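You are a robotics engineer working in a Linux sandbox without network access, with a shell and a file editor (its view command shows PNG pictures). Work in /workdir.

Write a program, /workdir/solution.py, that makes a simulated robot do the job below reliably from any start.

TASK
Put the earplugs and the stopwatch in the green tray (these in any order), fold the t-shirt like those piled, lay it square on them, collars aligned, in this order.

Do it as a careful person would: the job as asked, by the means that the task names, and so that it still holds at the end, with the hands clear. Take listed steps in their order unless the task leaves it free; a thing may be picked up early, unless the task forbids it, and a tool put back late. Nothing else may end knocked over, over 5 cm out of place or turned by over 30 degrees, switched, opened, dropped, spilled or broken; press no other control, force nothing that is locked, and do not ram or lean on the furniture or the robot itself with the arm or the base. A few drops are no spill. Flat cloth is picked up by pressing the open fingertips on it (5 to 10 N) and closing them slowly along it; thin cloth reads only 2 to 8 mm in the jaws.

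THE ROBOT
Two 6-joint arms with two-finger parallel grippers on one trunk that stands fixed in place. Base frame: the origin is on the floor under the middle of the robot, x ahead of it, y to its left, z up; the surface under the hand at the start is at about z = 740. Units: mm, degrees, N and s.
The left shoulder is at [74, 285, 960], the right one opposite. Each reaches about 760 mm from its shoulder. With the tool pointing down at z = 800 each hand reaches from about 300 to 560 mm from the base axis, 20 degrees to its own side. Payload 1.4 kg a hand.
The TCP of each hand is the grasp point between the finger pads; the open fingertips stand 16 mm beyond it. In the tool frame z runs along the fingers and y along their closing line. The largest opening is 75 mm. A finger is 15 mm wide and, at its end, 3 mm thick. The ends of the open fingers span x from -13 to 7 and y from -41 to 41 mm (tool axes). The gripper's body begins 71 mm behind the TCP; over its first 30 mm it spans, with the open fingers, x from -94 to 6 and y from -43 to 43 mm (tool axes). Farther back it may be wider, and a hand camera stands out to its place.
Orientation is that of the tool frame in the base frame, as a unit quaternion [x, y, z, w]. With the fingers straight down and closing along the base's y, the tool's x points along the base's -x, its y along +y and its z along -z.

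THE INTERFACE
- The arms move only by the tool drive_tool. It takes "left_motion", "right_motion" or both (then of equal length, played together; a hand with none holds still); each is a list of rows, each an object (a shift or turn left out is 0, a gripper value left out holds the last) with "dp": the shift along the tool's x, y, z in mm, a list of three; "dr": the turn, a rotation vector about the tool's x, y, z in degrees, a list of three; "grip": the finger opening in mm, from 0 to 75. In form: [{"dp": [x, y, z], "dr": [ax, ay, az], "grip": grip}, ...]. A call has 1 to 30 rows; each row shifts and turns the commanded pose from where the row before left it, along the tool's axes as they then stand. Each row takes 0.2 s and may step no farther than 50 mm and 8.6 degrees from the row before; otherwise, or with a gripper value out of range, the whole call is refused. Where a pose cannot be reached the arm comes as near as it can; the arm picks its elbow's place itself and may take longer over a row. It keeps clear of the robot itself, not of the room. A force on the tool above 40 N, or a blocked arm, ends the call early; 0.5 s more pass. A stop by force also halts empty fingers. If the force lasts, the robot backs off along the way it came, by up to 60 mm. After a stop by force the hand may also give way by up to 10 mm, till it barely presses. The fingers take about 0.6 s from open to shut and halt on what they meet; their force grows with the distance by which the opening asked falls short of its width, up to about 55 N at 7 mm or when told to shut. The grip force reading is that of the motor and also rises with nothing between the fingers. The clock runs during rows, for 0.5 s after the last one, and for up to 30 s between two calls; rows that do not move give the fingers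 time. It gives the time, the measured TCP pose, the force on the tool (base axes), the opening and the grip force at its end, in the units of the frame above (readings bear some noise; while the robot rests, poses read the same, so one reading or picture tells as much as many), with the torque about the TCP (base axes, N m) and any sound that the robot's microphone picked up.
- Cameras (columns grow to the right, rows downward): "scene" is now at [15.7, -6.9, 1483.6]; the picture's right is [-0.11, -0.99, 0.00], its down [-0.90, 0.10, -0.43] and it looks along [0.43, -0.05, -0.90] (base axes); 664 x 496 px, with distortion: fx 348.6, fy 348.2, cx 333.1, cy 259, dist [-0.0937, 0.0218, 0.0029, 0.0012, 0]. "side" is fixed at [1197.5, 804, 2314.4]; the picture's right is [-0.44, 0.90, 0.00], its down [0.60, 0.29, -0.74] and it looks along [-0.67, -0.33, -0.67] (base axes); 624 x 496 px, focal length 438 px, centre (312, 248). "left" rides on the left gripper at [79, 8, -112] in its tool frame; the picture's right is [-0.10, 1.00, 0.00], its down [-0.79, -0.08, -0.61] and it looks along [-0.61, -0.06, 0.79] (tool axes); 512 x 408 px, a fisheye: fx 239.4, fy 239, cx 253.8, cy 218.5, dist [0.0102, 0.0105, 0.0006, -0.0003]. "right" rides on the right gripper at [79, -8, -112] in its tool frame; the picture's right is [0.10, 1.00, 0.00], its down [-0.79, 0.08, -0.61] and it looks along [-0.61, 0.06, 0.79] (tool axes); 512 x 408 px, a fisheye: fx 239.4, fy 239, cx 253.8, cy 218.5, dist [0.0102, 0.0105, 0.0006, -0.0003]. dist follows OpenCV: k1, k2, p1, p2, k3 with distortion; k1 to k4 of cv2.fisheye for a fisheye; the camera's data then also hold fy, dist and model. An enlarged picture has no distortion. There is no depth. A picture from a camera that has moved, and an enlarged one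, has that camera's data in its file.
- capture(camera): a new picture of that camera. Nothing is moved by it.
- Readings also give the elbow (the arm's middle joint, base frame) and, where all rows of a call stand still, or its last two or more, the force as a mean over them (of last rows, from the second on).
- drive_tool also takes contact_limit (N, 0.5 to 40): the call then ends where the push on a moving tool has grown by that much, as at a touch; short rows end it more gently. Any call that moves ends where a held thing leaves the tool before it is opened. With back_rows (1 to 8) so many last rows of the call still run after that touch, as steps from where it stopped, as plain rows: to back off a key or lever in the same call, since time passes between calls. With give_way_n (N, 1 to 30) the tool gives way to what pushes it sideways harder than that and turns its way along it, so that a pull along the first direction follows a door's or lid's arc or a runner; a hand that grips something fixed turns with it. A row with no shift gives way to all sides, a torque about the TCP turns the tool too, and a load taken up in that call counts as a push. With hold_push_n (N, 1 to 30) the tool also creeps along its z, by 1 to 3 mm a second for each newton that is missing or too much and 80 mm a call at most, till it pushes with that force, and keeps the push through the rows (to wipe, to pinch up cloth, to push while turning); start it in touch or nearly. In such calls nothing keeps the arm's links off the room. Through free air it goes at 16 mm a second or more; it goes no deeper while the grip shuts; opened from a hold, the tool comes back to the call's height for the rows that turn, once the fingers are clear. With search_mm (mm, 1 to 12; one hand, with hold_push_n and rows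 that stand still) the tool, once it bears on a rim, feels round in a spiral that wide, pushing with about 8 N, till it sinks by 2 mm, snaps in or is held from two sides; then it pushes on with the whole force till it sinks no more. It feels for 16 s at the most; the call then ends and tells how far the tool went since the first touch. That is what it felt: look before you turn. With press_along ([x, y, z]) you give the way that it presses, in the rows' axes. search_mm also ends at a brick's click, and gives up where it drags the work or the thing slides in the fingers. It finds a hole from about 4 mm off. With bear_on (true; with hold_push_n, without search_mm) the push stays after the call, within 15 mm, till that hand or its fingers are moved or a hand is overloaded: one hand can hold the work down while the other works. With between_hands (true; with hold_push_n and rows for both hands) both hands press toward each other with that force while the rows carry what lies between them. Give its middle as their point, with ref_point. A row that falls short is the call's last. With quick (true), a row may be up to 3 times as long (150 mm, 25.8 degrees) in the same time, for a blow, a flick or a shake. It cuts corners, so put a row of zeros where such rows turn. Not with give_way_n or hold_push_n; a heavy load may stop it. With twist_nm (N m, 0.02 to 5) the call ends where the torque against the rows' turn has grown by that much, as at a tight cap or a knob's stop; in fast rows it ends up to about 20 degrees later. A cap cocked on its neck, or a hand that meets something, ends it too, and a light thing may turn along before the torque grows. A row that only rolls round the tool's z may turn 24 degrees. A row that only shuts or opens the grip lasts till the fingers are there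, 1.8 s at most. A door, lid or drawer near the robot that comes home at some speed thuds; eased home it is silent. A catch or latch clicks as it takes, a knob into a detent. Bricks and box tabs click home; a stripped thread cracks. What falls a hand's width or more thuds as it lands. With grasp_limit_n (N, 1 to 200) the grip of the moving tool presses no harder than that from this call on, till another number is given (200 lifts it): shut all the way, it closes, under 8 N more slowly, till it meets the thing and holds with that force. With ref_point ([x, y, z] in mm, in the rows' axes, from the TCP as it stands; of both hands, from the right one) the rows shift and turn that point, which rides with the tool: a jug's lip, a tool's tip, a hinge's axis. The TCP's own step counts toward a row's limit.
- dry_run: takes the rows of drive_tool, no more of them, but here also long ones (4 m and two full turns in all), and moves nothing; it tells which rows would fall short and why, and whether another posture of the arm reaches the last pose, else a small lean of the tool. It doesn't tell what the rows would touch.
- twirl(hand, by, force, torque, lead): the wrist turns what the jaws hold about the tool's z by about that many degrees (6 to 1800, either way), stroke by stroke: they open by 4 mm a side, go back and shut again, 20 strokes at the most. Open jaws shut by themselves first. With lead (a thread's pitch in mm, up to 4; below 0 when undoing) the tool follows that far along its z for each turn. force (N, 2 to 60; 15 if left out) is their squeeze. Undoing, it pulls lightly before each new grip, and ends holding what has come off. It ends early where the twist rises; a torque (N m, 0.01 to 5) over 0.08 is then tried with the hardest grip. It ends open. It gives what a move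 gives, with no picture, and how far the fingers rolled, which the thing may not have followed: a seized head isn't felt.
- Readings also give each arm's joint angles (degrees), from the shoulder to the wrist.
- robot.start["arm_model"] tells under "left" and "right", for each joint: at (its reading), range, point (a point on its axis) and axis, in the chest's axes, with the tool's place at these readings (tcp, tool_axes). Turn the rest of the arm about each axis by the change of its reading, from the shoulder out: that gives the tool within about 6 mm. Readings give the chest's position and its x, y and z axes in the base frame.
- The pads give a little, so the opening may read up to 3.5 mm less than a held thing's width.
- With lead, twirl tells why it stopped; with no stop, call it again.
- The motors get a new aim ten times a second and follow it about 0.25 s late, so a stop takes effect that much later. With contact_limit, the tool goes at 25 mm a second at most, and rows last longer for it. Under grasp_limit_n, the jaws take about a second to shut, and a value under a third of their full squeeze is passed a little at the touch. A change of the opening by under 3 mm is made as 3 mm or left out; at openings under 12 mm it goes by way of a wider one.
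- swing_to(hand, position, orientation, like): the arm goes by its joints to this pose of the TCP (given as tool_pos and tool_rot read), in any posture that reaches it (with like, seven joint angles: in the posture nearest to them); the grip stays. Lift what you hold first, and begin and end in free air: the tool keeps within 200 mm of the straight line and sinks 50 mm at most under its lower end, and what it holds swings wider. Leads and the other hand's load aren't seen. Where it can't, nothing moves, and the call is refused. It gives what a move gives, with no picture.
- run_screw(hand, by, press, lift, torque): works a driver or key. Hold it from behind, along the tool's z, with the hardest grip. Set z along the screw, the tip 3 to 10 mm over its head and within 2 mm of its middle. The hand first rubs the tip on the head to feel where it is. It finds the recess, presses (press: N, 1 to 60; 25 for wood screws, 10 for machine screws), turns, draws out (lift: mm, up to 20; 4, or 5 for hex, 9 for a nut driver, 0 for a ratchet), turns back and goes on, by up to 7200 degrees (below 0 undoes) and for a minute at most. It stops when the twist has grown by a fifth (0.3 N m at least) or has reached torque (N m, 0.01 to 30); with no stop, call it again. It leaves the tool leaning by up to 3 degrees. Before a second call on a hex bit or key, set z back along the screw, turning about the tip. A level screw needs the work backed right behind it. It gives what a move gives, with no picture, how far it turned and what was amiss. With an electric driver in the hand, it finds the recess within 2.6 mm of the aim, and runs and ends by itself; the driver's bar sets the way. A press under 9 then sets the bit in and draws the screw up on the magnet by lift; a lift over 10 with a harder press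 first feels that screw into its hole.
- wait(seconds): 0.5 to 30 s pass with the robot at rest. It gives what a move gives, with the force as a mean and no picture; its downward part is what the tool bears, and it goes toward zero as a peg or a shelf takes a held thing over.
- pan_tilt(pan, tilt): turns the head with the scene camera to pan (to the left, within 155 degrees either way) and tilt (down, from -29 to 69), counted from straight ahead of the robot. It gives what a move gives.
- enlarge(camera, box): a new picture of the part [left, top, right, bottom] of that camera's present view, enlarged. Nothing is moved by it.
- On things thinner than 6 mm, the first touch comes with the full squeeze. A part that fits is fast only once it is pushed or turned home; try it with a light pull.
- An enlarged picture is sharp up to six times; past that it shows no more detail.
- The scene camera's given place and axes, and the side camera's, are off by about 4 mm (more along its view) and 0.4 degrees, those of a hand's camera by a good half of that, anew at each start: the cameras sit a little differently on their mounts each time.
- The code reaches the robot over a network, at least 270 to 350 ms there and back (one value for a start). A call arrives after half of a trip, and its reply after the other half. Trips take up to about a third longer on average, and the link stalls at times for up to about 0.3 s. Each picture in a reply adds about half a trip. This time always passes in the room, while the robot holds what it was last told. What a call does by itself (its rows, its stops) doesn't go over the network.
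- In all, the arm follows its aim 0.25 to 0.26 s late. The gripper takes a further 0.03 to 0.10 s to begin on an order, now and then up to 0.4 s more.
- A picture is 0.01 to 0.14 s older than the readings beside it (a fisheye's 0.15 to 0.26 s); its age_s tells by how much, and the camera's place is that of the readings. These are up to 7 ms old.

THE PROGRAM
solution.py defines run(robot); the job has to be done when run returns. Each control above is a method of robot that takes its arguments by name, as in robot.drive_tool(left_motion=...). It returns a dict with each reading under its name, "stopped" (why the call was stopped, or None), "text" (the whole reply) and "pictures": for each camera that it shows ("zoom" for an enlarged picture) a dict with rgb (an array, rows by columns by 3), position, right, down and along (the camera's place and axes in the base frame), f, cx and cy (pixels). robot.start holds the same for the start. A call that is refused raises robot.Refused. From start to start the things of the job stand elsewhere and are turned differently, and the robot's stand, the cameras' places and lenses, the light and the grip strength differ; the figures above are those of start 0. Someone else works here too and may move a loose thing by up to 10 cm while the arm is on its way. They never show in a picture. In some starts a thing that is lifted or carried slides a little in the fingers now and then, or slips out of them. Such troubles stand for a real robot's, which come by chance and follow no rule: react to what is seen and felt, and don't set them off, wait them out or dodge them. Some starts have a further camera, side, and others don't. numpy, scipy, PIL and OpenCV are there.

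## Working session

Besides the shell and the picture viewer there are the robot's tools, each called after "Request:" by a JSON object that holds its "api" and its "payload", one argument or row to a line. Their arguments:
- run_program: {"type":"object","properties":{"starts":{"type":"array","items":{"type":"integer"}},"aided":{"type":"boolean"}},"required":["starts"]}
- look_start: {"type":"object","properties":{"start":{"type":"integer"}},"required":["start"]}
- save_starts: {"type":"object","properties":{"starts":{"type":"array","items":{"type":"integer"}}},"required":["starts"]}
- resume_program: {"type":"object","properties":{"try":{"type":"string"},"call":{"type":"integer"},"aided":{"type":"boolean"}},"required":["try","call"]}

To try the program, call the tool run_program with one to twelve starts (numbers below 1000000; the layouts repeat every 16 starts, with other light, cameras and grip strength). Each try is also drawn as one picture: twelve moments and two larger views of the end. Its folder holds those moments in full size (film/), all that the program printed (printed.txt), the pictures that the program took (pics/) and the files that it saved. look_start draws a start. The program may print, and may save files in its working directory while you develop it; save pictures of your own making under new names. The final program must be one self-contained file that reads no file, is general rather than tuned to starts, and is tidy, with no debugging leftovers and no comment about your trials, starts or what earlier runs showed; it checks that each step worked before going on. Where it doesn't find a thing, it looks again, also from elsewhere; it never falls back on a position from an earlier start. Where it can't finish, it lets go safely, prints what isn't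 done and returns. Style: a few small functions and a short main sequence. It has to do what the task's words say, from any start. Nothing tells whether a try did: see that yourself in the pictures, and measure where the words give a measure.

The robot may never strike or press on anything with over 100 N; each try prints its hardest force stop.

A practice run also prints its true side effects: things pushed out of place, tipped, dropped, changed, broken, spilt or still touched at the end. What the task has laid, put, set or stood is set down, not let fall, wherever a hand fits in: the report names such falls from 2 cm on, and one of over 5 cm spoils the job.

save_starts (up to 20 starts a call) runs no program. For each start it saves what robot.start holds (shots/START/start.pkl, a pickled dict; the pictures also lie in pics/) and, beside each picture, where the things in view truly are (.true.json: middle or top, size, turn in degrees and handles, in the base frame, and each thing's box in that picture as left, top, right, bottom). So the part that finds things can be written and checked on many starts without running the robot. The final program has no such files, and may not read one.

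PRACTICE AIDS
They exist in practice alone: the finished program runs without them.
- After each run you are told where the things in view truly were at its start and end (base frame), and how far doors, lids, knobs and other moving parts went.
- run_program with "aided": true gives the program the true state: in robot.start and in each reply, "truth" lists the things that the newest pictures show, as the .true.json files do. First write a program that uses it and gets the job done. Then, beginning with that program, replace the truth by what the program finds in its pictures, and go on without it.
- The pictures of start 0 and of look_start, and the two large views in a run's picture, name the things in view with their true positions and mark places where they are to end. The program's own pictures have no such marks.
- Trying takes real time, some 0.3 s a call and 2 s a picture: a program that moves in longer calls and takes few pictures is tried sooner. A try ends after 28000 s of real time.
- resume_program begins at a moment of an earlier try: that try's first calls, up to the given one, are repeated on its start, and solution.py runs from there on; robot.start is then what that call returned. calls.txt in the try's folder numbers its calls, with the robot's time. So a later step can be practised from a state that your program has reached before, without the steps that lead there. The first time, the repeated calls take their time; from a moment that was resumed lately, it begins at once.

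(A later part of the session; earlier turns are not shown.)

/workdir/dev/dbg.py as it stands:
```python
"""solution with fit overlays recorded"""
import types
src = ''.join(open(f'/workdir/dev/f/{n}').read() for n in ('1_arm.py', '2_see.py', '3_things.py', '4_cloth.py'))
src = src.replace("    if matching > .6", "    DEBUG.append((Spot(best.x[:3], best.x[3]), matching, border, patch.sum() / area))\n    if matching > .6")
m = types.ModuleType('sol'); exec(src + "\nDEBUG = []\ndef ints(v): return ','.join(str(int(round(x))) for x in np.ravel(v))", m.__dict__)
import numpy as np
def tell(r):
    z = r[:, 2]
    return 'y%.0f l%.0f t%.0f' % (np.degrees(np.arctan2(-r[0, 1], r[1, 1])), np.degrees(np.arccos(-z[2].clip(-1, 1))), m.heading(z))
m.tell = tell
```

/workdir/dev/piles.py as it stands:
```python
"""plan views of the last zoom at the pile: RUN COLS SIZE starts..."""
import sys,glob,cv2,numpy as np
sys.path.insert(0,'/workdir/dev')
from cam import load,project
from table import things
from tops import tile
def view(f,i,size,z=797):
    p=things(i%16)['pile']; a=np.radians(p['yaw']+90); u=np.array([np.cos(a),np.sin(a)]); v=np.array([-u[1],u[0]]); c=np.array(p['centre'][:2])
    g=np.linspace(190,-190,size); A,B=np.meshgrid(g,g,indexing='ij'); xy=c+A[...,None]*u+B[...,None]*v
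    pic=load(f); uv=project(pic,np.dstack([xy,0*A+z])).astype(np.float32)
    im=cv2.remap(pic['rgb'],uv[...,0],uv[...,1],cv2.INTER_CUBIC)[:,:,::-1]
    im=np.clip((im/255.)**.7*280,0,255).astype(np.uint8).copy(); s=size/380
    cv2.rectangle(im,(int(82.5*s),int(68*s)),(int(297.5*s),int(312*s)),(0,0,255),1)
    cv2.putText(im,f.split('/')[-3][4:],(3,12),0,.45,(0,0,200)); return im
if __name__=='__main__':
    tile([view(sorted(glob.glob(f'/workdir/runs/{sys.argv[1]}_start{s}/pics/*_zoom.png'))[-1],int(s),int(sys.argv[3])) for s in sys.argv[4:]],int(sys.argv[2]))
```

```bash
cd /workdir/dev; cat f/3_things.py; cat f/9_debug.py
```

```text
# ---------------------------------------------------------------- the small things and the tray

# Its colour and shape (only the round jar has a lid), the height at which it is gripped and its place along the tray.
Thing = namedtuple('Thing', 'name hues vivid height body lid grip slot')
Spot = namedtuple('Spot', 'foot yaw')
Hold = namedtuple('Hold', 'foot twist lean')


def block(*levels):
    """Corners of a block from its half length, half width, height and chamfer at several levels."""
    return np.array([(i * (x - a), j * (y - b), z) for x, y, z, cut in levels
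                     for a, b in ((cut, 0), (0, cut)) for i in (1, -1) for j in (1, -1)], float)


def drum(radius, *levels):
    return np.concatenate([unit(np.arange(0., 360, 10)) * radius + UP * z for z in levels])


EARPLUGS = Thing('earplugs', (8, 35), .35, 44, drum(23.5, 0, 36), drum(24.5, 36, 44), grip=18, slot=-43)
STOPWATCH = Thing('stopwatch', (34, 68), .4, 20, block((33, 25, 3, 3), (33, 25, 17, 3), (30, 22, 20, 3)), None, 6, 34)
TRAY = Thing('green tray', (90, 160), .25, 35, block((88, 58, 0, 7), (90, 60, 35, 7)), None, 0, 0)
TRAY_FLOOR, TRAY_INSIDE = 4, (80, 50)
SPARE = {'left': 18, 'right': 36}  # room under a carried thing; the right arm stretches farther and sags more


def hull_area(pixels):
    return cv2.contourArea(cv2.convexHull(pixels.astype(np.float32)))


def fit(pic, thing, patch, start, unsure):
    """The spot at which a thing would show as this patch of pixels, if any. Its level may be off by about unsure."""
    border = cv2.findContours(patch, cv2.RETR_EXTERNAL, cv2.CHAIN_APPROX_NONE)[0][0][:, 0]
    border = border[::1 + len(border) // 120]

    def shown(shape, p):
        return project(pic, shape @ turn(UP, p[3]).T + p[:3])

    def outside(shape, p):
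        return (border @ COMPASS - (shown(shape, p) @ COMPASS).max(0)).max(1)

    def misfit(p):
        off = outside(thing.body, p)
        if thing.lid is not None:
            off = np.maximum(off, -outside(thing.lid, p))
        return np.r_[off + p[4], [(p[2] - TABLE) / unsure, p[4] / .3] * 4]

    away = unit(heading(start - pic['position'][:2]))[:2]
    starts = [[*(start + away * i * 8 * (thing is EARPLUGS)), TABLE, i * 45, 0] for i in range(4)]
    best = min((least_squares(misfit, p, loss='soft_l1', max_nfev=30) for p in starts), key=lambda result: result.cost)
    area, least = hull_area(shown(thing.body, best.x)), .65
    if thing.lid is not None:
        area, least = hull_area(shown(np.r_[thing.body, thing.lid], best.x)) - hull_area(shown(thing.lid, best.x)), .3
    matching = np.mean(abs(best.fun) < 2 + np.ptp(border, axis=0).max() / 50)
    if matching > .6 and least < patch.sum() / area < 1.5:
        return Spot(at_z(best.x, .6 * best.x[2] + .4 * TABLE), (best.x[3] + 90) % 180 - 90)
    return None


def locate(pic, thing, near=None, unsure=.1):
    """The spot of a thing in a picture: the largest patch within reach that has its colour and shape."""
    rgb = cv2.GaussianBlur(pic['rgb'], (0, 0), .7).astype(np.float32)
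    white = np.median(rgb[rgb.min(2) >= np.percentile(rgb.min(2), 80)], 0)
    hue, vivid, light = np.moveaxis(cv2.cvtColor(rgb / white, cv2.COLOR_RGB2HSV), -1, 0)
    mask = (hue > thing.hues[0]) & (hue < thing.hues[1]) & (vivid > thing.vivid) & (light > .13)
    labels = cv2.connectedComponents(morph(mask, cv2.MORPH_CLOSE, 1).astype(np.uint8))[1].astype(np.float32)
    seen = cv2.remap(labels, grid_pixels(pic, TABLE + thing.height / 3), None, cv2.INTER_NEAREST).astype(int)
    for label in np.argsort(-np.bincount(seen.ravel())[1:])[:6] + 1:
        points, patch = GRID[seen == label], (labels == label).astype(np.uint8)
        if len(points) < 25 or np.ptp(points @ COMPASS, axis=0).max() < .5 * np.ptp(thing.body):
            continue
        if thing.lid is None:
            cv2.fillConvexPoly(patch, cv2.convexHull(cv2.findNonZero(patch)), 1)
        spot = fit(pic, thing, patch, points.mean(0), unsure)
        if spot and min(distance(spot.foot, base) for base in BASE.values()) < REACH - 20:
            if near is None or distance(spot.foot, near) < 140:
                return spot
    return None


def find(arms, thing, place=WHOLE_TABLE):
    """Where a thing stands, from a look at the table and a closer one; it is noted as an obstacle."""
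    rough = search(arms, thing.name, lambda pic: locate(pic, thing), place)
    spot = locate(arms.look(rough.foot, (thing.body.max() + 60,) * 2), thing, rough.foot) or rough
    half = (thing.body @ turn(UP, spot.yaw).T).max(0)[:2] + 5 if thing is TRAY else (45, 45)
    OBSTACLES[thing.name] = spot.foot, half, TABLE + thing.height + 4
    return spot


def hold_pose(hand, thing, foot, twist, lean):
    """The pose for taking a thing, twisted from the arm's heading. A flat hand takes it higher and deeper."""
    yaw = heading(foot - BASE[hand]) + twist
    deep = np.sign(lean) * np.interp(abs(lean), (0, 44), (0, 8))
    high = np.minimum(thing.grip + np.interp(abs(lean), (0, 44, 60), (0, 5, 24)), thing.height - 4)
    return foot + unit(yaw) * deep[..., None] + UP * high[..., None], tool(yaw, lean)


def choose_holds(hand, thing, spot, goal, like):
    """The hold for taking a thing and one for setting it down level at goal."""
    twists, leans = np.arange(-112., 113, 4), np.arange(-20., 61, 2)
    twist, lean = (grid.ravel() for grid in np.meshgrid(twists, leans, indexing='ij'))

    def prices(at, any_way, like):
        tips, rots = hold_pose(hand, thing, at_z(at.foot, TABLE), twist, lean)
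        q, price = strain(hand, tips, rots, margin=3, opening=75)
        askew = abs((heading(at.foot - BASE[hand]) + twist - at.yaw + 90) % 180 - 90) * (not any_way)
        price += np.minimum(askew * (1 + askew / 8), 200 + 20 * (90 - askew)) + np.maximum(45 - q[:, 2], 0)
        return (price + .15 * angle(rots, like) + .05 * abs(twist)).reshape(len(twists), -1)

    here, there = prices(spot, thing is EARPLUGS, like), prices(goal, False, tool(goal.yaw))
    total = here[:, :, None] + there.min(0) + (leans[:, None] - leans) ** 2 / 6
    i, j, k = np.unravel_index(total.argmin(), total.shape)
    return Hold(spot.foot, twists[i], leans[j]), Hold(goal.foot, twists[there[:, k].argmin()], leans[k])


def take(arms, hand, thing, spot, goal):
    """Closes in on a thing under the hand's camera and grips it. Gives both holds and its foot in tool axes."""
    close, rot = False, tool(heading(spot.foot - BASE[hand]), 10)
    for _ in range(7):
        first, last = choose_holds(hand, thing, spot, goal, rot)
        tip, rot = hold_pose(hand, thing, *first)
        now = arms.pose(hand)
        off = distance(tip, now[0]) + angle(rot, now[1])
        if close and off < 20:
            arms.settle(hand, (tip + at_z(tip, now[0][2])) / 2, rot)
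            arms.settle(hand, tip, rot, tries=3)
            if np.linalg.norm(arms.pose(hand)[0] - tip) > 12 or not arms.set_grip(hand, 0, 30):
                break
            tip, rot = arms.pose(hand)
            return first, last, (spot.foot - tip) @ rot * [1, 0, 1]
        if close and off >= 50:
            arms.follow({hand: [now[0] + UP * 50]}, opening=75)
        close = off < 50
        if close:
            arms.settle(hand, at_z(tip, spot.foot[2] + thing.height + 18), rot, step=16)
        else:
            arms.travel(postures({hand: at_z(tip, TABLE + 90)}, {hand: rot}, opening=75), grip=75)
        spot = locate(arms.capture(hand), thing, spot.foot, unsure=5)
        if spot is None:
            break
    return None


def held_pose(hand, hold, grip):
    rot = tool(heading(hold.foot - BASE[hand]) + hold.twist, hold.lean)
    return hold.foot - rot @ grip, rot


def bring(arms, hand, first, last, grip):
    """Swings the held thing low over the table, and over what is in its way. Tells whether it is still held."""
    ends = [(heading(h.foot - BASE[hand]), distance(h.foot, BASE[hand]), h.twist, h.lean) for h in (first, last)]
    poses = []
    for way, far, twist, lean in np.linspace(*ends, int(distance(first.foot, last.foot) / 40) + 2):
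        p = BASE[hand] + unit(way) * far
        under = [top for middle, half, top in OBSTACLES.values() if (abs(p - middle)[:2] < np.add(half, 75)).all()]
        poses.append(held_pose(hand, Hold(at_z(p, max([TABLE + 14, *under]) + SPARE[hand]), twist, lean), grip))
    tips, rots = zip(*poses)
    arms.go(*arms.path({hand: tips}, likes={hand: rots}, step=30, opening=50), {'rows': 1})
    return arms.holding(hand)


def set_down(arms, hand, hold, grip):
    """Lowers the held thing till it bears lightly on what is under it. Tells whether it got all the way down."""
    tip, rot = held_pose(hand, hold, grip)
    arms.settle(hand, at_z(tip, arms.pose(hand)[0][2]), rot)
    arms.settle(hand, tip + UP * 18, rot, step=10)
    q = solve(hand, tip - UP * 8, rot)
    arms.go({hand: arms.steered(hand, q) + bearing(hand, q, 1.5), 'step': 6}, {'rows': 2})
    return arms.pose(hand)[0][2] < tip[2] + 17


def withdraw(arms, hand):
    """Opens the fingers a little where they are, lifts them clear and parks the hand."""
    arms.set_grip(hand, np.clip(arms.gap(hand) + 16, 64, 75), 200)
    tip = arms.pose(hand)[0]
    arms.follow({hand: [tip + UP * 25, at_z(tip, max(tip[2] + 60, TABLE + 115))]}, step=20, opening=64)
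    arms.park([hand])


def move(arms, hand, thing, spot, goal, outline):
    """Takes a thing and sets it down at goal. If it lands on something else in the tray, it is put back."""
    first, last, grip = take(arms, hand, thing, spot, goal) or [None] * 3
    if first and bring(arms, hand, first, last, grip):
        if hand == 'right':
            set_down(arms, hand, last, grip)
        elif not set_down(arms, hand, last._replace(foot=last.foot - hand_error(arms, hand, outline)[:3]), grip):
            if bring(arms, hand, last, first, grip):
                set_down(arms, hand, first, grip)
    withdraw(arms, hand)


def stow(arms, thing, pile):
    """Gets a thing into the tray. If only the right hand reaches it, that hand first sets it down beside the shirt."""
    place = WHOLE_TABLE
    for tries_left in range(8, -1, -1):
        tray, spot = find(arms, TRAY), find(arms, thing, place)
        del OBSTACLES[thing.name]
        if (abs((spot.foot - tray.foot) @ turn(UP, tray.yaw))[:2] < TRAY_INSIDE).all():
            return
        if not tries_left:
            raise Unfinished(f'cannot get the {thing.name} into the tray')
        outline = find_shirt(arms, pile)
        flat = flat_frame(outline)
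        if distance(spot.foot, BASE['left']) < max(560, distance(spot.foot, BASE['right'])):
            hand, goal = 'left', Spot(tray.foot + unit(tray.yaw) * thing.slot + UP * TRAY_FLOOR, tray.yaw)
        else:
            v, along = left_of(flat.u), flat.hem @ flat.u + max(82, PLATE_FRONT + 118 - flat.hem[0])
            beside = at_z(rim(outline, flat.u, v, along) + v * 54, TABLE)
            hand, goal = 'right', Spot(beside, heading(beside - BASE['right']))
        move(arms, hand, thing, spot, goal, with_hem(outline, flat))
        place = goal.foot, (130, 130)


def stow_things(arms, pile):
    """Takes the nearer and taller thing first, so that it isn't in the way of the other."""
    def rank(thing):
        return distance(find(arms, thing).foot, BASE['right']) - 3 * thing.height

    for thing in sorted((EARPLUGS, STOPWATCH), key=rank):
        stow(arms, thing, pile)



# ======== practice only
import json, sys, traceback
LOG = []
def tell(m):
    z = m[:, 2]
    return 'y%.0f l%.0f t%.0f' % (np.degrees(np.arctan2(-m[0, 1], m[1, 1])), np.degrees(np.arccos(-z[2].clip(-1, 1))), heading(z))
def ints(v): return ','.join(str(int(round(x))) for x in np.ravel(v))
def wrap(owner, name, after=None, before=None):
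    get, put = (owner.get, owner.__setitem__) if isinstance(owner, dict) else (lambda n: getattr(owner, n), lambda n, f: setattr(owner, n, f))
    old = get(name)
    def new(*a, **k):
        if before: before(*a, **k)
        r = old(*a, **k)
        if after: after(r, *a, **k)
        return r
    put(name, new)
def callers():
    return '<'.join([f.name for f in traceback.extract_stack()[::-1] if f.name not in ('new', 'callers', 'went', 'go', 'follow', '<genexpr>', '<lambda>')][:2])
def went(ok, a, *stations, **k):
    if not ok: print('STOP', callers(), str(a.last['stopped'])[:90], 'reach' * ('out of reach' in a.last['text']), end=' | ')
    if a.last.get('sound') or a.last.get('sounds') or 'thud' in a.last['text']: print('SOUND', callers(), end=' ')
    for h in SIDES:
        if any(h in s for s in stations):
            LOG.append(dict(tag=callers(), h=h, t=a.last['time_s'], aim=a.aim[h].tolist(), q=a.joints(h).tolist(), F=a.last[h + '_force'], gap=a.gap(h), grip=a.last[h + '_grasp_force']))
    json.dump(LOG, open('log.json', 'w'))
wrap(Arms, 'go', went)
G = globals()
def located(r, pic, thing, near=None, unsure=.1):
    if unsure > 1: print('see', r and ints(r.foot - near) + ('' if thing is EARPLUGS else '/%.0f' % r.yaw), end=' ')
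def took(r, a, hand, thing, spot, goal):
    print('|', hand[0], thing.name[:4], ints(spot.foot[:2]), r and ints(r[0][1:]) + '>' + ints(r[1][1:]), 'gap', a.gap(hand), end=' ')
    if r: print('off', ints((a.pose(hand)[0] - hold_pose(hand, thing, *r[0])[0]) @ turn(UP, heading(r[0].foot - BASE[hand]))), end=' ')
def put(r, a, hand, hold, grip):
    print('put', ints(hold.foot), 'off', ints(a.pose(hand)[0] - held_pose(hand, hold, grip)[0]), 'F', ints(a.last[hand + '_force'][2]))
wrap(G, 'locate', located); wrap(G, 'take', took); wrap(G, 'set_down', put)
wrap(G, 'bring', lambda r, a, hand, *x: r or print('LOST', a.gap(hand)))
wrap(G, 'hand_error', lambda r, *x: r.any() or print('NOREG', end=' '))
wrap(G, 'pinch', lambda r, a, *x, **k: print(callers().split('<')[0][5:], *[a.gap(h) for h in r], *([ints(e) for e in r.values()] if k.get('stack') == 5 else []), end=' '))
wrap(G, 'release', before=lambda a, aways, *x, **k: [print('end', h[0], a.gap(h), end=' ') for h in aways if a.gap(h) < 2])
wrap(G, 'fold_collar', before=lambda a, outline, pile: print('strip', ints(long_axis(outline, X, .1, .88)[2]), end=' '))
wrap(G, 'packet', lambda r, *x: print('\npacket', ints([*r.middle[:2], heading(r.u), r.length, r.width]), end=' '))
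wrap(G, 'find_pile', lambda r, *x: print('pile', ints([*r.middle[:2], heading(r.u), r.width]), end=' '))
_run = run
def run(robot):
    try:
        _run(robot)
    except Exception:
        print('Error', traceback.format_exc()[-500:])

wrap(G, 'close_on', lambda r, a, at, hands, *x: print('[' + ' '.join(h[0] + str(a.gap(h)) for h in hands) + ']', end=' ') if any(a.gap(h) < (5.6 if x[1] == 5 else 2.2) for h in hands) else None)
```

```bash
cd /workdir/dev; cat f/2_see.py; for s in 54 55 57 60 61 62 63 64 65 67 70 72; do echo "== $s"; cat /workdir/runs/025_start$s/printed.txt; done
```

```text
# ---------------------------------------------------------------- seeing

CELL = 1.5  # pictures are redrawn as plans of the table, on a grid with cells of this size
GRID = np.stack(np.meshgrid(np.arange(140., 880, CELL), np.arange(-720., 720, CELL), indexing='ij'), -1)
WHOLE_TABLE = (510, 0), (340, 690)  # middle and half size of a place to look at
HALVES = ((510, 280), (340, 400)), ((510, -280), (340, 400))
SHIRT_PLACE = (480, 10), (310, 410)
COMPASS = unit(np.arange(0., 360, 3))[:, :2].T


def project(pic, points):
    """The pixels at which a picture shows these points."""
    axes = np.c_[pic['right'], pic['down'], pic['along']]
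    x, y, z = np.moveaxis((np.asarray(points, float) - pic['position']) @ axes, -1, 0)
    k = pic.get('dist')
    if pic.get('model') == 'fisheye':
        r = np.hypot(x, y) + 1e-9
        t = np.minimum(np.arctan2(r, z), 1.7)
        scale = t * np.polyval(np.r_[k[::-1], 1], t * t) / r
        u, v = x * scale, y * scale
    else:
        u, v = x / z, y / z
        if k is not None:
            r2 = u * u + v * v
            scale = 1 + k[0] * r2 + k[1] * r2 ** 2 + k[4] * r2 ** 3
            u, v = (u * scale + 2 * k[2] * u * v + k[3] * (r2 + 2 * u * u),
                    v * scale + 2 * k[3] * u * v + k[2] * (r2 + 2 * v * v))
    return np.stack([pic['f'] * u + pic['cx'], pic.get('fy', pic['f']) * v + pic['cy']], -1)


def rays(pic, pixels):
    """The directions in which a hand's fisheye sees these pixels."""
    p = (pixels - [pic['cx'], pic['cy']]) / [pic['f'], pic['fy']]
    seen = t = np.linalg.norm(p, axis=1) + 1e-9
    for _ in range(6):
        t = seen / np.polyval(np.r_[pic['dist'][::-1], 1], t * t)
    return np.c_[p * (np.sin(t) / seen)[:, None], np.cos(t)] @ np.array([pic['right'], pic['down'], pic['along']])


def grid_pixels(pic, z):
    return project(pic, np.insert(GRID, 2, z, -1)).astype(np.float32)


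def plan(pic, z):
    """The picture's colours at the places of GRID on the level z."""
    rgb = cv2.GaussianBlur(pic['rgb'], (0, 0), .6)
    return cv2.remap(rgb, grid_pixels(pic, z), None, cv2.INTER_LINEAR).astype(np.float32)


def morph(mask, how, radius):
    disc = cv2.getStructuringElement(cv2.MORPH_ELLIPSE, (2 * radius + 1,) * 2)
    return cv2.morphologyEx(mask.astype(np.uint8), how, disc) > 0


def patches(mask, least):
    """The connected parts of a plan that cover at least so many square mm, the largest first."""
    _, labels, stats, _ = cv2.connectedComponentsWithStats(mask.astype(np.uint8), connectivity=4)
    return [labels == i for i in np.argsort(-stats[:, 4]) if i and stats[i, 4] * CELL ** 2 >= least]


def blue(rgb):
    r, g, b = np.moveaxis(rgb, -1, 0)
    mask = ((b - r) / (b + r + 12) > .2) & (b > g)
    return cv2.morphologyEx(mask.astype(np.uint8), cv2.MORPH_OPEN, np.ones((3, 3))) > 0


def solid(mask):
    return binary_fill_holes(morph(mask, cv2.MORPH_CLOSE, 4))


def search(arms, name, spot, place=WHOLE_TABLE):
    """What spot finds in a picture from the head or, failing that, in wider ones and those from each hand."""
    for view in (place, WHOLE_TABLE, *HALVES):
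        found = spot(arms.look(*view))
        if found is not None:
            return found
    for hand, side in SIDES.items():
        for y in (420, 150):
            arms.travel(postures({hand: np.array([450., y * side, 920])}, {hand: tool(0, 25)}))
            found = spot(arms.capture(hand))
            arms.park([hand])
            if found is not None:
                return found
    raise Unfinished(f'cannot find the {name}')


def hand_error(arms, hand, outline, z=CLOTH + 2):
    """Shift and turn of the true hand against its reading, from how its camera sees the shirt's known outline."""
    pic, tip = arms.capture(hand), arms.pose(hand)[0]
    rgb = cv2.GaussianBlur(pic['rgb'], (0, 0), .8).astype(np.float32)
    cloth = morph(blue(rgb), cv2.MORPH_CLOSE, 6)
    bare = ~cloth & (rgb[..., 0] > .5 * np.percentile(rgb[..., 0][~cloth], 85))
    border = cloth & ~morph(cloth, cv2.MORPH_ERODE, 1) & morph(bare, cv2.MORPH_DILATE, 3)
    sight = rays(pic, np.argwhere(border)[:, ::-1].astype(float))
    outside, inside = (cv2.distanceTransform(mask.astype(np.uint8), cv2.DIST_L2, 5) for mask in (~outline, outline))
    field = CELL * cv2.GaussianBlur(outside - inside, (0, 0), 1).astype(float)

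    def landing(error):
        rot = turn(error[3:])
        eye, ray = tip + error[:3] + rot @ (pic['position'] - tip), sight @ rot.T
        far = (z - eye[2]) / np.minimum(ray[:, 2], -.05)
        p = eye[:2] + far[:, None] * ray[:, :2]
        return map_coordinates(field, ((p - GRID[0, 0]) / CELL).T, order=1, mode='nearest'), p, far

    error, spread = np.zeros(6), np.array([7., 7, 6, 3, 3, 3])
    off, p, far = landing(error)
    keep = (far < 520) & (sight[:, 2] < -.3) & (p[:, 0] > 150) & (abs(off) < 15 + .12 * far)
    sight, weight = sight[keep], 240 * np.sqrt(-sight[keep, 2]) / far[keep]
    if len(sight) < 60:
        return error
    for scale in (12, 8, 5, 3, 2, 2, 1.5, 1.5, 1.5):
        miss = landing(error)[0] * weight
        slope = np.stack([landing(error + step)[0] * weight - miss for step in np.eye(6) * .2], 1) / .2
        trust = .1 / (scale ** 2 + miss ** 2) / (1 + (miss / scale / 3) ** 2)
        curvature = slope.T * trust @ slope + np.diag(spread ** -2)
        error = error - np.linalg.solve(curvature, slope.T @ (trust * miss) + error / spread ** 2)
    return error * ((abs(landing(error)[0] * weight) < 2).mean() > .4)


# ---------------------------------------------------------------- outlines of cloth

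def extreme(points, direction):
    """The place at which the points reach farthest in that direction."""
    along = points @ direction[:2]
    return at_z(points[along > along.max() - 2.5].mean(0))


def rim(outline, u, v, along):
    """The outline's point on the side v, that far along u."""
    points = GRID[outline]
    off = abs(points @ u[:2] - along)
    return at_z(u * along + v * (points[off < off.min() + 6] @ v[:2]).max())


def end_line(outline, middle, u):
    """How far along u the middle part of the outline reaches."""
    points = GRID[outline]
    return np.percentile(points[abs((points - middle[:2]) @ left_of(u)[:2]) < 62] @ u[:2], 99.8)


def long_axis(outline, u, first, last):
    """Far end, direction and width of a shape that lies roughly along u, from these shares of its two sides."""
    points = GRID[outline]
    along, across = points @ u[:2], points @ left_of(u)[:2]
    cuts = along.min() + np.linspace(first, last, 30) * np.ptp(along)
    sides = np.array([(across[abs(along - cut) < 2].max(), across[abs(along - cut) < 2].min()) for cut in cuts])
    middle = u * cuts.mean() + left_of(u) * sides.mean()
    u = unit(heading(u) + np.degrees(np.arctan(np.polyfit(cuts, sides.mean(1), 1)[0])))
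    return at_z(middle + u * ((points @ u[:2]).max() - middle @ u)), u, np.ptp(sides.mean(0))


Flat = namedtuple('Flat', 'hem u span')  # middle of the hem, direction to the collar, half the span of the sleeves
Packet = namedtuple('Packet', 'middle u length width')  # u points to the collar
SHIRT_LENGTH, HEM_TO_CUFF = 487, 386


def flat_frame(outline):
    """How the open shirt lies, from the outer corners of its two cuffs."""
    u = X
    for _ in range(3):
        left, right = (extreme(GRID[outline], .26 * u + side * left_of(u)) for side in (1, -1))
        u = unit(heading(left - right) - 90)
    return Flat((left + right) / 2 - HEM_TO_CUFF * u, u, distance(left, right) / 2)


def with_hem(outline, flat):
    """The outline carried on behind the robot's plate, down to the hem."""
    along, across = (GRID - flat.hem[:2]) @ flat.u[:2], GRID @ left_of(flat.u)[:2]
    band = across[outline & (along > 30) & (along < max(40, along[outline].min() + 10))]
    return outline & (along > 30) | (along > 0) & (along <= 30) & (across > band.min()) & (across < band.max())


def packet(outline, roughly):
    """The tightest box round the folded shirt, whose collar points to about that heading."""
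    def ends(u, share):
        return np.percentile(GRID[outline] @ np.c_[u, left_of(u)][:2], [share, 100 - share], axis=0)

    u = min(unit(roughly + np.arange(-44., 45)), key=lambda u: np.prod(np.diff(ends(u, 1), axis=0)))
    low, high = ends(u, .2)
    return Packet(at_z((low + high) / 2 @ [u, left_of(u)]), u, *(high - low))


def find_pile(arms):
    """The pile of folded shirts, which is the printed cloth farthest to the right; it is noted as an obstacle."""
    def spot(pic):
        found = [solid(patch) for patch in patches(blue(plan(pic, PILE_TOP - 15)), 25000)
                 if (binary_fill_holes(patch) & ~patch).sum() > 200]
        outline = min(found, key=lambda patch: GRID[patch][:, 1].mean(), default=None)
        return None if outline is None or outline.sum() * CELL ** 2 > 65000 else outline

    middle = GRID[search(arms, 'pile', spot)].mean(0)
    outline, u = search(arms, 'pile', spot, (middle, (200, 200))), X
    for _ in range(3):
        end, u, width = long_axis(outline, u, .15, .8)
    length = SHIRT_LENGTH / 2
    back = end @ u - np.percentile(GRID[outline] @ u[:2], 98) + length / 2 - 15
    middle = at_z(end - u * back + left_of(u) * 4, PILE_TOP)
    OBSTACLES['pile'] = middle, (130, 120), PILE_TOP + 2
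    return Packet(middle, u, length, width)


def cloth_patches(pic, pile, z, least=300):
    """The patches of cloth in a picture that don't belong to the pile."""
    along, across = np.moveaxis((GRID - pile.middle[:2]) @ np.c_[pile.u, left_of(pile.u)][:2], -1, 0)
    return patches(blue(plan(pic, z)) & ~((abs(along - 10) < 150) & (across < 116)), least)


def find_shirt(arms, pile, z=CLOTH + 2):
    def spot(pic):
        return next(map(solid, cloth_patches(pic, pile, z, 25000)), None)

    return search(arms, 't-shirt', spot, SHIRT_PLACE)


== 54
pile 309,-272,3,203 see 3,0,-6/-35 see 3,1,0/-35 | r stop 539,-318 -32,32>0,40 gap 49.6 off 0,1,1 put 272,305,740 off 3,3,5 F 4
see 7,11,-6/71 see 0,1,2/70 | l stop 259,299 68,12>-20,12 gap 49.6 off 0,0,3 put 543,472,744 off -2,-1,-4 F 6
see -48,-40,0 see -2,5,-3 see 1,1,-1 | r earp 698,-254 4,46>0,46 gap 48.5 off 0,1,-1 put 272,305,740 off 1,3,1 F 5
see 5,5,0 see 1,1,0 | l earp 260,306 0,-2>-24,-2 gap 47.4 off -4,1,-2 put 462,468,741 off 0,-1,3 F 7
sleeve 4.1 sleeve 4.4 strip 193 collar 4.1 3.7 STOP fold_collar<fold_shirt stopped in row 9 (right hand): the force on the tool passed its limit at 40 N (the reading  | end r 1.9 
packet 313,82,178,233,212 _round 4.4 
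packet 342,94,-13,229,216 pile 309,-272,3,203  9.2 8.9 -3,1,1 -3,1,-1 
packet 308,-278,4,233,206 == 55
pile 298,-380,10,204 see 18,-1,0 see -5,-1,0 | r earp 556,-401 0,24>0,24 gap 47.7 off 2,1,2 put 275,206,740 off -2,-4,0 F 9
see 2,3,0 see 1,2,1 | l earp 282,179 0,4>-12,4 gap 48.0 off -2,-1,0 put 464,371,742 off -1,0,1 F 10
see 14,3,6/0 see -1,-2,-2/1 | r stop 691,-324 4,46>0,46 gap 49.6 off 2,2,5 put 275,206,740 off 3,4,4 F 7
see -3,0,-4/66 see 2,0,1/66 | l stop 286,188 -88,8>-8,8 gap 49.6 off -3,0,0 put 541,374,744 off -2,0,-2 F 7
sleeve 4.2 sleeve 3.8 [r1.9] corner 1.9 end r 1.9 strip 184 NOREG collar 2.6 4.2 end r 1.9 
packet 406,-32,-174,235,205 _round 6.1 
packet 324,-21,-17,222,205 pile 298,-380,10,203 NOREG  8.0 8.3 0,-3,0 0,0,0 
packet 297,-375,7,223,189 == 57
pile 311,-260,6,202 see -3,-8,3/28 see -1,-2,0/27 | r stop 537,-451 44,48>0,48 gap 49.5 off 0,0,1 put 274,312,740 off 2,6,8 F 7
see -17,-8,-9/75 see 7,5,-2/74 | l stop 292,309 72,16>-20,16 gap 50.3 off -2,0,4 put 541,465,737 off -6,-3,-3 F 6
see None | r earp 713,-241 None gap 75.0 see 0,-1,4 see -1,-2,1 | r earp 634,-301 0,48>0,48 gap 48.1 off 1,0,2 put 274,312,740 off 2,4,6 F 7
see -18,-10,1 see 3,3,0 | l earp 290,304 0,0>-24,0 gap 48.4 off -2,0,1 put 466,465,740 off -1,-1,5 F 10
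sleeve 2.6 [r1.9] sleeve 1.9 end r 1.8 strip 187 [l1.8 r3.4] [l0.0] [l1.2] collar 3.3 3.3 
packet 433,104,-177,234,214 _round 2.8 
packet 351,118,-4,229,214 pile 311,-260,6,202  7.6 9.1 5,0,2 4,-5,-8 
packet 309,-262,11,228,194 == 60
pile 298,-410,-3,204 see 6,-4,-3/-1 see -3,-2,1/-1 | r stop 534,-358 8,24>0,24 gap 49.6 off 0,-1,1 put 273,213,740 off 1,3,4 F 10
see -1,-13,3/69 see -1,1,0/70 | l stop 275,210 -84,8>-8,8 gap 49.3 off -2,1,0 put 542,372,748 off -2,-3,-2 F 7
see 5,-7,1 see 0,-1,0 | r earp 709,-348 0,50>0,50 gap 48.2 off 0,1,-1 put 273,213,740 off -1,7,5 F 8
see 4,-14,1 see -1,0,-1 | l earp 276,210 0,0>-12,0 gap 48.2 off -3,1,1 put 466,373,745 off -1,-1,-3 F 7
sleeve 3.9 sleeve 3.4 strip 185 collar 3.1 3.9 
packet 440,-6,-178,237,207 NOREG _round 4.2 
packet 342,-4,-26,229,207 pile 299,-410,-3,204  7.3 8.4 0,8,-1 -2,-1,0 
packet 303,-413,-3,228,199 == 61
pile 323,-452,-1,205 see 3,-7,-7/87 see -57,58,3/89 see 2,-1,-2/90 see 0,-1,0/89 | r stop 544,-466 -76,14>0,14 gap 49.4 off 3,1,2 put 274,159,740 off -2,-2,3 F 8
see 4,-7,-4/63 see -1,-1,1/62 | l stop 263,151 -80,6>-4,6 gap 49.4 off -3,0,0 put 541,323,742 off -2,0,-4 F 7
see 12,-5,-3 see -1,0,0 | r earp 765,-370 None gap 0.0 see 11,-5,-3 see 0,1,0 | r earp 782,-331 None gap 0.0 see None | r earp 797,-380 None gap 74.8 see None | r earp 797,-380 None gap 74.8 see None | r earp 797,-380 None gap 74.8 see None | r earp 797,-380 None gap 74.8 see None | r earp 797,-380 None gap 74.8 see None | r earp 797,-380 None gap 74.8 Stopped: cannot get the earplugs into the tray. Not done: put the earplugs and the stopwatch in the tray; fold the t-shirt; lay it square on the pile.
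== 62
pile 299,-383,0,204 see 6,-28,-1 see -3,0,1 | r earp 534,-550 0,24>0,24 gap 47.3 off -2,-1,-2 put 274,171,740 off -3,-1,2 F 9
see 6,-19,-2 see -4,1,0 | l earp 278,158 0,2>-4,2 gap 47.3 off 0,0,-1 put 464,326,738 off 0,1,1 F 10
see 9,-20,0/-51 see -3,0,-1/-51 | r stop 536,-385 -40,16>0,16 gap 50.2 off -1,2,2 put 274,171,740 off -1,0,3 F 8
see 9,-25,0/65 see -2,-1,0/65 | l stop 279,160 -80,8>-4,8 gap 50.2 off -2,1,0 put 539,324,741 off -3,-3,-1 F 5
sleeve 3.9 sleeve 3.9 strip 204 [l1.3 r2.1] [l1.8 r3.9] [l1.6] [l2.1] collar 2.1 3.9 end l 1.8 
packet 404,-91,-177,246,224 _round 6.2 
packet 356,-5,-10,239,226 pile 299,-384,0,203  8.3 8.6 1,5,6 -5,4,4 
packet 303,-376,-1,236,203 == 63
pile 335,-278,-16,199 see 7,-13,-3/-20 see -1,-1,-1/-19 | r stop 465,-480 4,48>0,48 gap 49.3 off 0,0,0 put 273,311,740 off 3,3,5 F 5
see 1,7,-6/72 see 2,-2,1/71 | l stop 277,302 68,12>-20,12 gap 49.9 off -2,0,1 put 544,466,742 off -1,-2,-3 F 6
see 75,-62,-3 see -2,8,2 see -2,1,0 | r earp 688,-340 0,58>0,58 gap 48.4 off 0,0,1 put 273,311,740 off 3,5,6 F 6
see 1,0,0 see 1,0,1 | l earp 278,306 0,2>-24,2 gap 47.8 off 0,0,0 put 467,467,742 off 0,-1,3 F 12
sleeve 4.1 sleeve 3.8 strip 197 collar 2.9 2.9 
packet 415,84,-177,234,214 _round 4.1 
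packet 331,96,-8,227,216 pile 335,-278,-16,198  9.3 9.0 0,1,4 -2,3,-1 
packet 337,-276,-15,227,198 == 64
pile 301,-442,2,203 see 8,-16,-4/-79 see -3,1,1/-78 | r stop 497,-382 -64,14>0,14 gap 49.7 off -1,0,0 put 275,167,740 off 0,-2,3 F 6
see 5,-25,1/64 see -3,1,0/63 | l stop 278,158 -80,6>-4,6 gap 49.7 off 0,0,0 put 543,323,745 off -1,0,0 F 7
see 7,-18,0 see -2,-1,0 | r earp 573,-520 0,28>0,28 gap 47.5 off 1,-1,1 put 275,167,740 off 0,-1,4 F 10
see 6,-17,-1 see -4,1,0 | l earp 276,157 0,0>-4,0 gap 48.2 off -2,0,1 put 467,325,742 off -1,2,-2 F 8
sleeve 4.0 sleeve 4.0 strip 197 [l1.8 r4.0] [l0.0] [l0.0] collar 3.2 4.0 
packet 425,-66,-176,232,224 NOREG _round 4.0 
packet 338,-27,-21,223,225 pile 301,-442,2,203  7.9 9.0 -3,8,3 2,1,-5 
packet 310,-441,1,241,197 == 65
pile 330,-312,-6,203 see -2,7,-2 see -2,3,0 | r earp 574,-336 -52,46>0,46 gap 48.5 off 1,0,0 put 272,303,740 off 4,8,10 F 7
see -4,5,-1 see -2,2,-2 | l earp 283,300 0,2>-24,2 gap 47.9 off 0,-1,2 put 462,476,737 off -1,-1,3 F 10
see -2,10,-3/-2 see -3,1,1/-3 | r stop 557,-240 -12,32>0,40 gap 49.8 off 0,0,0 put 273,303,740 off 2,3,7 F 7
see 4,4,-3/72 see -5,1,0/72 | l stop 282,292 72,14>-20,14 gap 50.2 off -5,0,4 put 542,476,742 off -2,-2,0 F 8
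sleeve 4.2 [l0.0] corner 2.9 sleeve 4.4 strip 186 STOP close_on<pinch stopped in row 4 (left hand): the force on the tool passed its limit at 40 N (the readings  | [l1.9 r0.0] STOP close_on<pinch stopped in row 4 (left hand): the force on the tool passed its limit at 40 N (the readings  | [l4.0 r0.0] [r0.0] [r0.0] end r 0.0 strip 194 STOP close_on<pinch stopped in row 3 (right hand): the force on the tool passed its limit at 40 N (the reading  | STOP close_on<pinch stopped in row 4 (right hand): the force on the tool passed its limit at 40 N (the reading  | [l1.1 r2.1] STOP close_on<pinch stopped in row 4 (right hand): the force on the tool passed its limit at 40 N (the reading  | STOP close_on<pinch stopped in row 2 (right hand): the force on the tool passed its limit at 40 N (the reading  | [l1.5 r0.0] [l3.8 r0.0] STOP close_on<pinch stopped in row 2 (right hand): the force on the tool passed its limit at 40 N (the reading  | [r0.0] end r 0.0 strip 194 NOREG STOP close_on<pinch stopped in row 3 (left hand): the force on the tool passed its limit at 40 N (the readings  | STOP close_on<pinch stopped in row 5 (left hand): the force on the tool passed its limit at 40 N (the readings  | [l0.0 r0.0] [l0.0 r0.0] STOP close_on<pinch stopped in row 2 (left hand): the force on the tool passed its limit at 40 N (the readings  | STOP close_on<pinch stopped in row 3 (right hand): the force on the tool passed its limit at 40 N (the reading  | [l0.0 r0.0] [l0.0 r0.0] end l 0.0 end r 0.0 Stopped: the shirt does not stay folded in half. Not done: fold the t-shirt; lay it square on the pile.
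== 67
pile 309,-248,-1,200 see 7,0,-5/39 see -1,0,1/38 | r stop 535,-268 36,32>0,40 gap 49.4 off 1,0,3 put 273,305,740 off -2,4,7 F 6
see 11,-1,2/74 see -4,2,0/71 | l stop 273,293 72,12>-20,12 gap 50.2 off -1,-1,0 put 544,478,750 off 1,4,-1 F 5
see 3,-7,-2 see 1,0,-1 | r earp 624,-452 0,46>0,46 gap 48.1 off 1,1,3 put 274,305,740 off 2,4,3 F 4
see 4,-3,1 see -2,0,-1 | l earp 275,296 0,0>-24,0 gap 48.6 off -4,-1,1 put 467,472,741 off 0,1,2 F 9
sleeve 3.5 [l0.0] [l1.9] corner 1.9 end l 1.9 sleeve 3.8 strip 200 NOREG collar 3.2 2.7 
packet 388,80,179,235,219 _round 4.6 
packet 348,94,-6,228,219 pile 309,-248,-1,200  9.2 8.9 -3,4,1 3,-1,-5 
packet 313,-253,-1,232,204 == 70
pile 325,-270,3,203 see -15,-2,-6/-36 see 6,1,0/-34 | r stop 557,-316 -32,32>0,40 gap 49.5 off -1,1,0 put 273,309,740 off 2,3,6 F 5
see -9,-1,-2/71 see 0,2,1/70 | l stop 274,306 68,16>-20,16 gap 49.2 off -2,-1,1 put 544,474,742 off -2,-2,0 F 7
see -14,-2,-2 see 0,2,-1 | r earp 720,-253 0,48>0,48 gap 48.5 off 2,-1,2 put 273,309,740 off 1,4,2 F 6
see -11,-1,2 see -1,1,0 | l earp 277,316 0,-2>-24,0 gap 47.8 off -3,0,-2 put 470,476,742 off -1,0,3 F 10
sleeve 3.8 sleeve 4.0 strip 182 [l2.2 r0.0] [r0.0] [r0.0] [r0.0] end r 0.0 strip 189 NOREG STOP close_on<pinch stopped in row 8 (right hand): the force on the tool passed its limit at 40 N (the reading  | STOP close_on<pinch stopped in row 4 (right hand): the force on the tool passed its limit at 40 N (the reading  | [l1.5 r2.0] STOP close_on<pinch None  | STOP close_on<pinch stopped in row 2 (right hand): the force on the tool passed its limit at 40 N (the reading  | STOP close_on<pinch stopped in row 8 (right hand): the force on the tool passed its limit at 40 N (the reading  | [l2.0 r2.5] [l2.0] collar 3.0 2.5 
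packet 436,95,-177,239,217 _round 4.5 
packet 357,118,-3,235,214 pile 325,-270,3,203  8.0 8.5 3,1,5 8,3,-1 
packet 328,-284,8,239,220 == 72
pile 294,-254,6,202 see 2,7,1/9 see -43,-67,-4/9 see 10,-6,3/11 see -3,-2,0/12 | r stop 506,-252 16,32>0,40 gap 49.7 off 0,0,2 put 273,306,740 off 0,6,8 F 7
see 2,10,-5/78 see 1,0,1/76 | l stop 286,294 76,14>-20,14 gap 49.5 off -1,0,1 put 545,466,742 off -5,-2,-4 F 6
see 4,8,1 see -3,-2,1 | r earp 701,-217 0,48>0,48 gap 49.0 off 1,0,0 put 273,306,740 off 1,4,5 F 6
see -4,2,3 see 0,2,0 | l earp 285,295 0,2>-24,2 gap 48.4 off -5,1,-1 put 468,468,743 off -1,0,4 F 11
sleeve 4.7 sleeve 4.0 strip 193 collar 3.8 3.7 end l 0.7 
packet 412,68,178,238,224 _round 5.2 
packet 332,84,-4,232,225 pile 294,-254,6,202  10.1 8.7 0,0,4 0,-6,-1 
packet 298,-252,10,235,201 
```

```bash
cd /workdir/dev; python piles.py 025 5 320 54 55 57 60 62 63 64 67 70 72; diff f_023/4_cloth.py f/4_cloth.py | head -150
```

```text
23c23,24
<         return {h: landed[h] + at(h, 0, gap) + bearing(h, at(h, 0, gap), force) + roll * ROLL for h in hands}
---
>         q = {h: at(h, 0, gap) for h in hands}
>         return {h: landed[h] + q[h] + share * bearing(h, q[h], force) + roll * ROLL for h in hands}
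25,26c26,27
<     for _ in range(3):
<         arms.go({**{h: at(h, 28 + stack) for h in hands}, 'step': 30, 'grip': opening})
---
>     for share in (1, .85, .7):
>         arms.go(*[{**{h: at(h, z + stack) for h in hands}, 'step': 30, 'grip': opening} for z in (60, 28)])
167c168,169
<     errors = pinch(arms, outline, held, outs, 46, {h: yaw - side * 35 for h, side in SIDES.items()}, sweep=.8)
---
>     yaws = {h: yaw - side * 35 for h, side in SIDES.items()}
>     errors = pinch(arms, outline, held, outs, 46, yaws, sweep=.8, least=2.2)
188a191
>     check_grip(arms, up)
```

View /workdir/view/a.png

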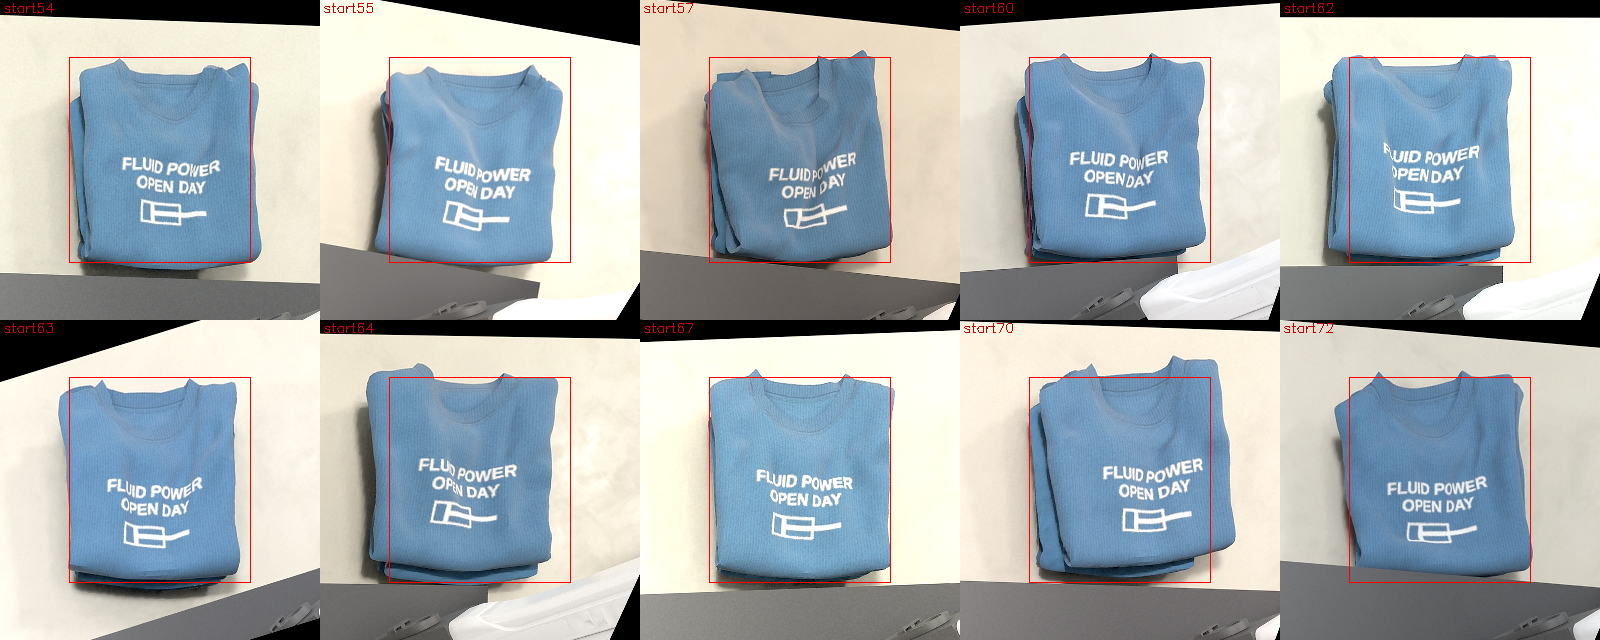

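```bash
cd /workdir/dev; cat lg.py; cat col.py; ls /workdir/runs/025_start65; cat /workdir/runs/025_start65/calls.txt | sed -n 70,140p | cut -c1-200
```

```text
import sys, json, importlib.util, numpy as np
sp = importlib.util.spec_from_file_location('sol', '/workdir/solution.py'); m = importlib.util.module_from_spec(sp); sp.loader.exec_module(m)
run, s, t0, t1 = sys.argv[1], sys.argv[2], float(sys.argv[3]), float(sys.argv[4])
for e in json.load(open(f'/workdir/runs/{run}_start{s}/log.json')):
    if t0 <= e['t'] <= t1:
        a, ra, _ = m.forward(e['h'], np.array(e['aim'])); p, r, _ = m.forward(e['h'], np.array(e['q']))
        print('%5.1f' % e['t'], e['tag'][:22].ljust(22), e['h'][0], 'aim', m.ints(a), 'at', m.ints(p), m.tell(r[0]), 'q', m.ints(e['q']), 'F', m.ints(e['F']), 'gap', e['gap'], e['grip'])
import sys, json, glob, numpy as np
from dbg import m
for run in sys.argv[1:]:
  for d in sorted(glob.glob(f'/workdir/runs/{run}_start*')):
    L = json.load(open(d + '/log.json'))
    i = next((i for i, e in enumerate(L) if e['tag'].startswith('fold_collar')), None)
    if i is None: continue
    j = max(k for k in range(i) if L[k]['tag'].startswith('travel'))
    for h in ('right',):
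        E = [e for e in L[j + 1:i] if e['h'] == h]; out = []
        for e in E[2:]:
            a, ra, _ = m.forward(h, np.array(e['aim'])); p, r, _ = m.forward(h, np.array(e['q']))
            if e['F'][2] > 4 or e['gap'] < 10: out.append('%s d%.0f F%.0f g%.1f tilt%.0f' % (m.ints(p), np.linalg.norm(a - ra @ m.TIP - p + r @ m.TIP), e['F'][2], e['gap'], np.degrees(np.arcsin(r[0][2, 1]))))
        print(d[-2:], m.tell(r[0]), 'q', m.ints(E[-1]['q']), ' | '.join(out))
calls.txt
film
film.png
log.json
pics
printed.txt
solution.py
70 129.7 s drive_tool
71 131.8 s drive_tool
72 134.7 s drive_tool
73 137.2 s drive_tool
74 139.5 s drive_tool
75 146.4 s drive_tool
76 148.5 s drive_tool
77 148.9 s enlarge
78 149.8 s enlarge
79 150.7 s enlarge
80 151.6 s enlarge
81 152.5 s enlarge
82 155.6 s drive_tool
83 155.9 s capture
84 158.7 s drive_tool
85 159.0 s capture
86 161.4 s drive_tool
87 162.9 s drive_tool
88 166.6 s drive_tool
89 171.5 s drive_tool
90 171.8 s capture
91 173.5 s drive_tool
92 175.8 s drive_tool
93 178.6 s drive_tool
94 181.0 s drive_tool
95 183.1 s drive_tool
96 185.8 s drive_tool
97 186.1 s enlarge
98 187.1 s enlarge
99 188.0 s enlarge
100 188.9 s enlarge
101 189.9 s enlarge
102 193.5 s drive_tool
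103 193.8 s capture
104 195.8 s drive_tool
105 197.0 s drive_tool
106 199.3 s drive_tool
107 201.7 s drive_tool
108 206.0 s drive_tool
109 208.7 s drive_tool
110 213.3 s drive_tool
111 213.7 s enlarge
112 217.2 s drive_tool
113 217.6 s capture
114 219.4 s drive_tool
115 220.7 s drive_tool
116 222.9 s drive_tool
117 225.4 s drive_tool
118 227.6 s drive_tool
119 229.3 s drive_tool
120 230.5 s drive_tool
121 232.8 s drive_tool
122 235.2 s drive_tool
123 237.9 s drive_tool
124 240.2 s drive_tool
125 243.8 s drive_tool
126 244.2 s enlarge
127 249.2 s drive_tool
128 249.5 s capture
129 251.1 s drive_tool
130 252.4 s drive_tool
131 254.6 s drive_tool
132 257.1 s drive_tool
133 261.4 s drive_tool
134 263.9 s drive_tool
135 270.6 s drive_tool
136 270.9 s enlarge
137 277.9 s drive_tool
138 278.2 s capture
139 278.8 s capture
140 281.0 s drive_tool
```

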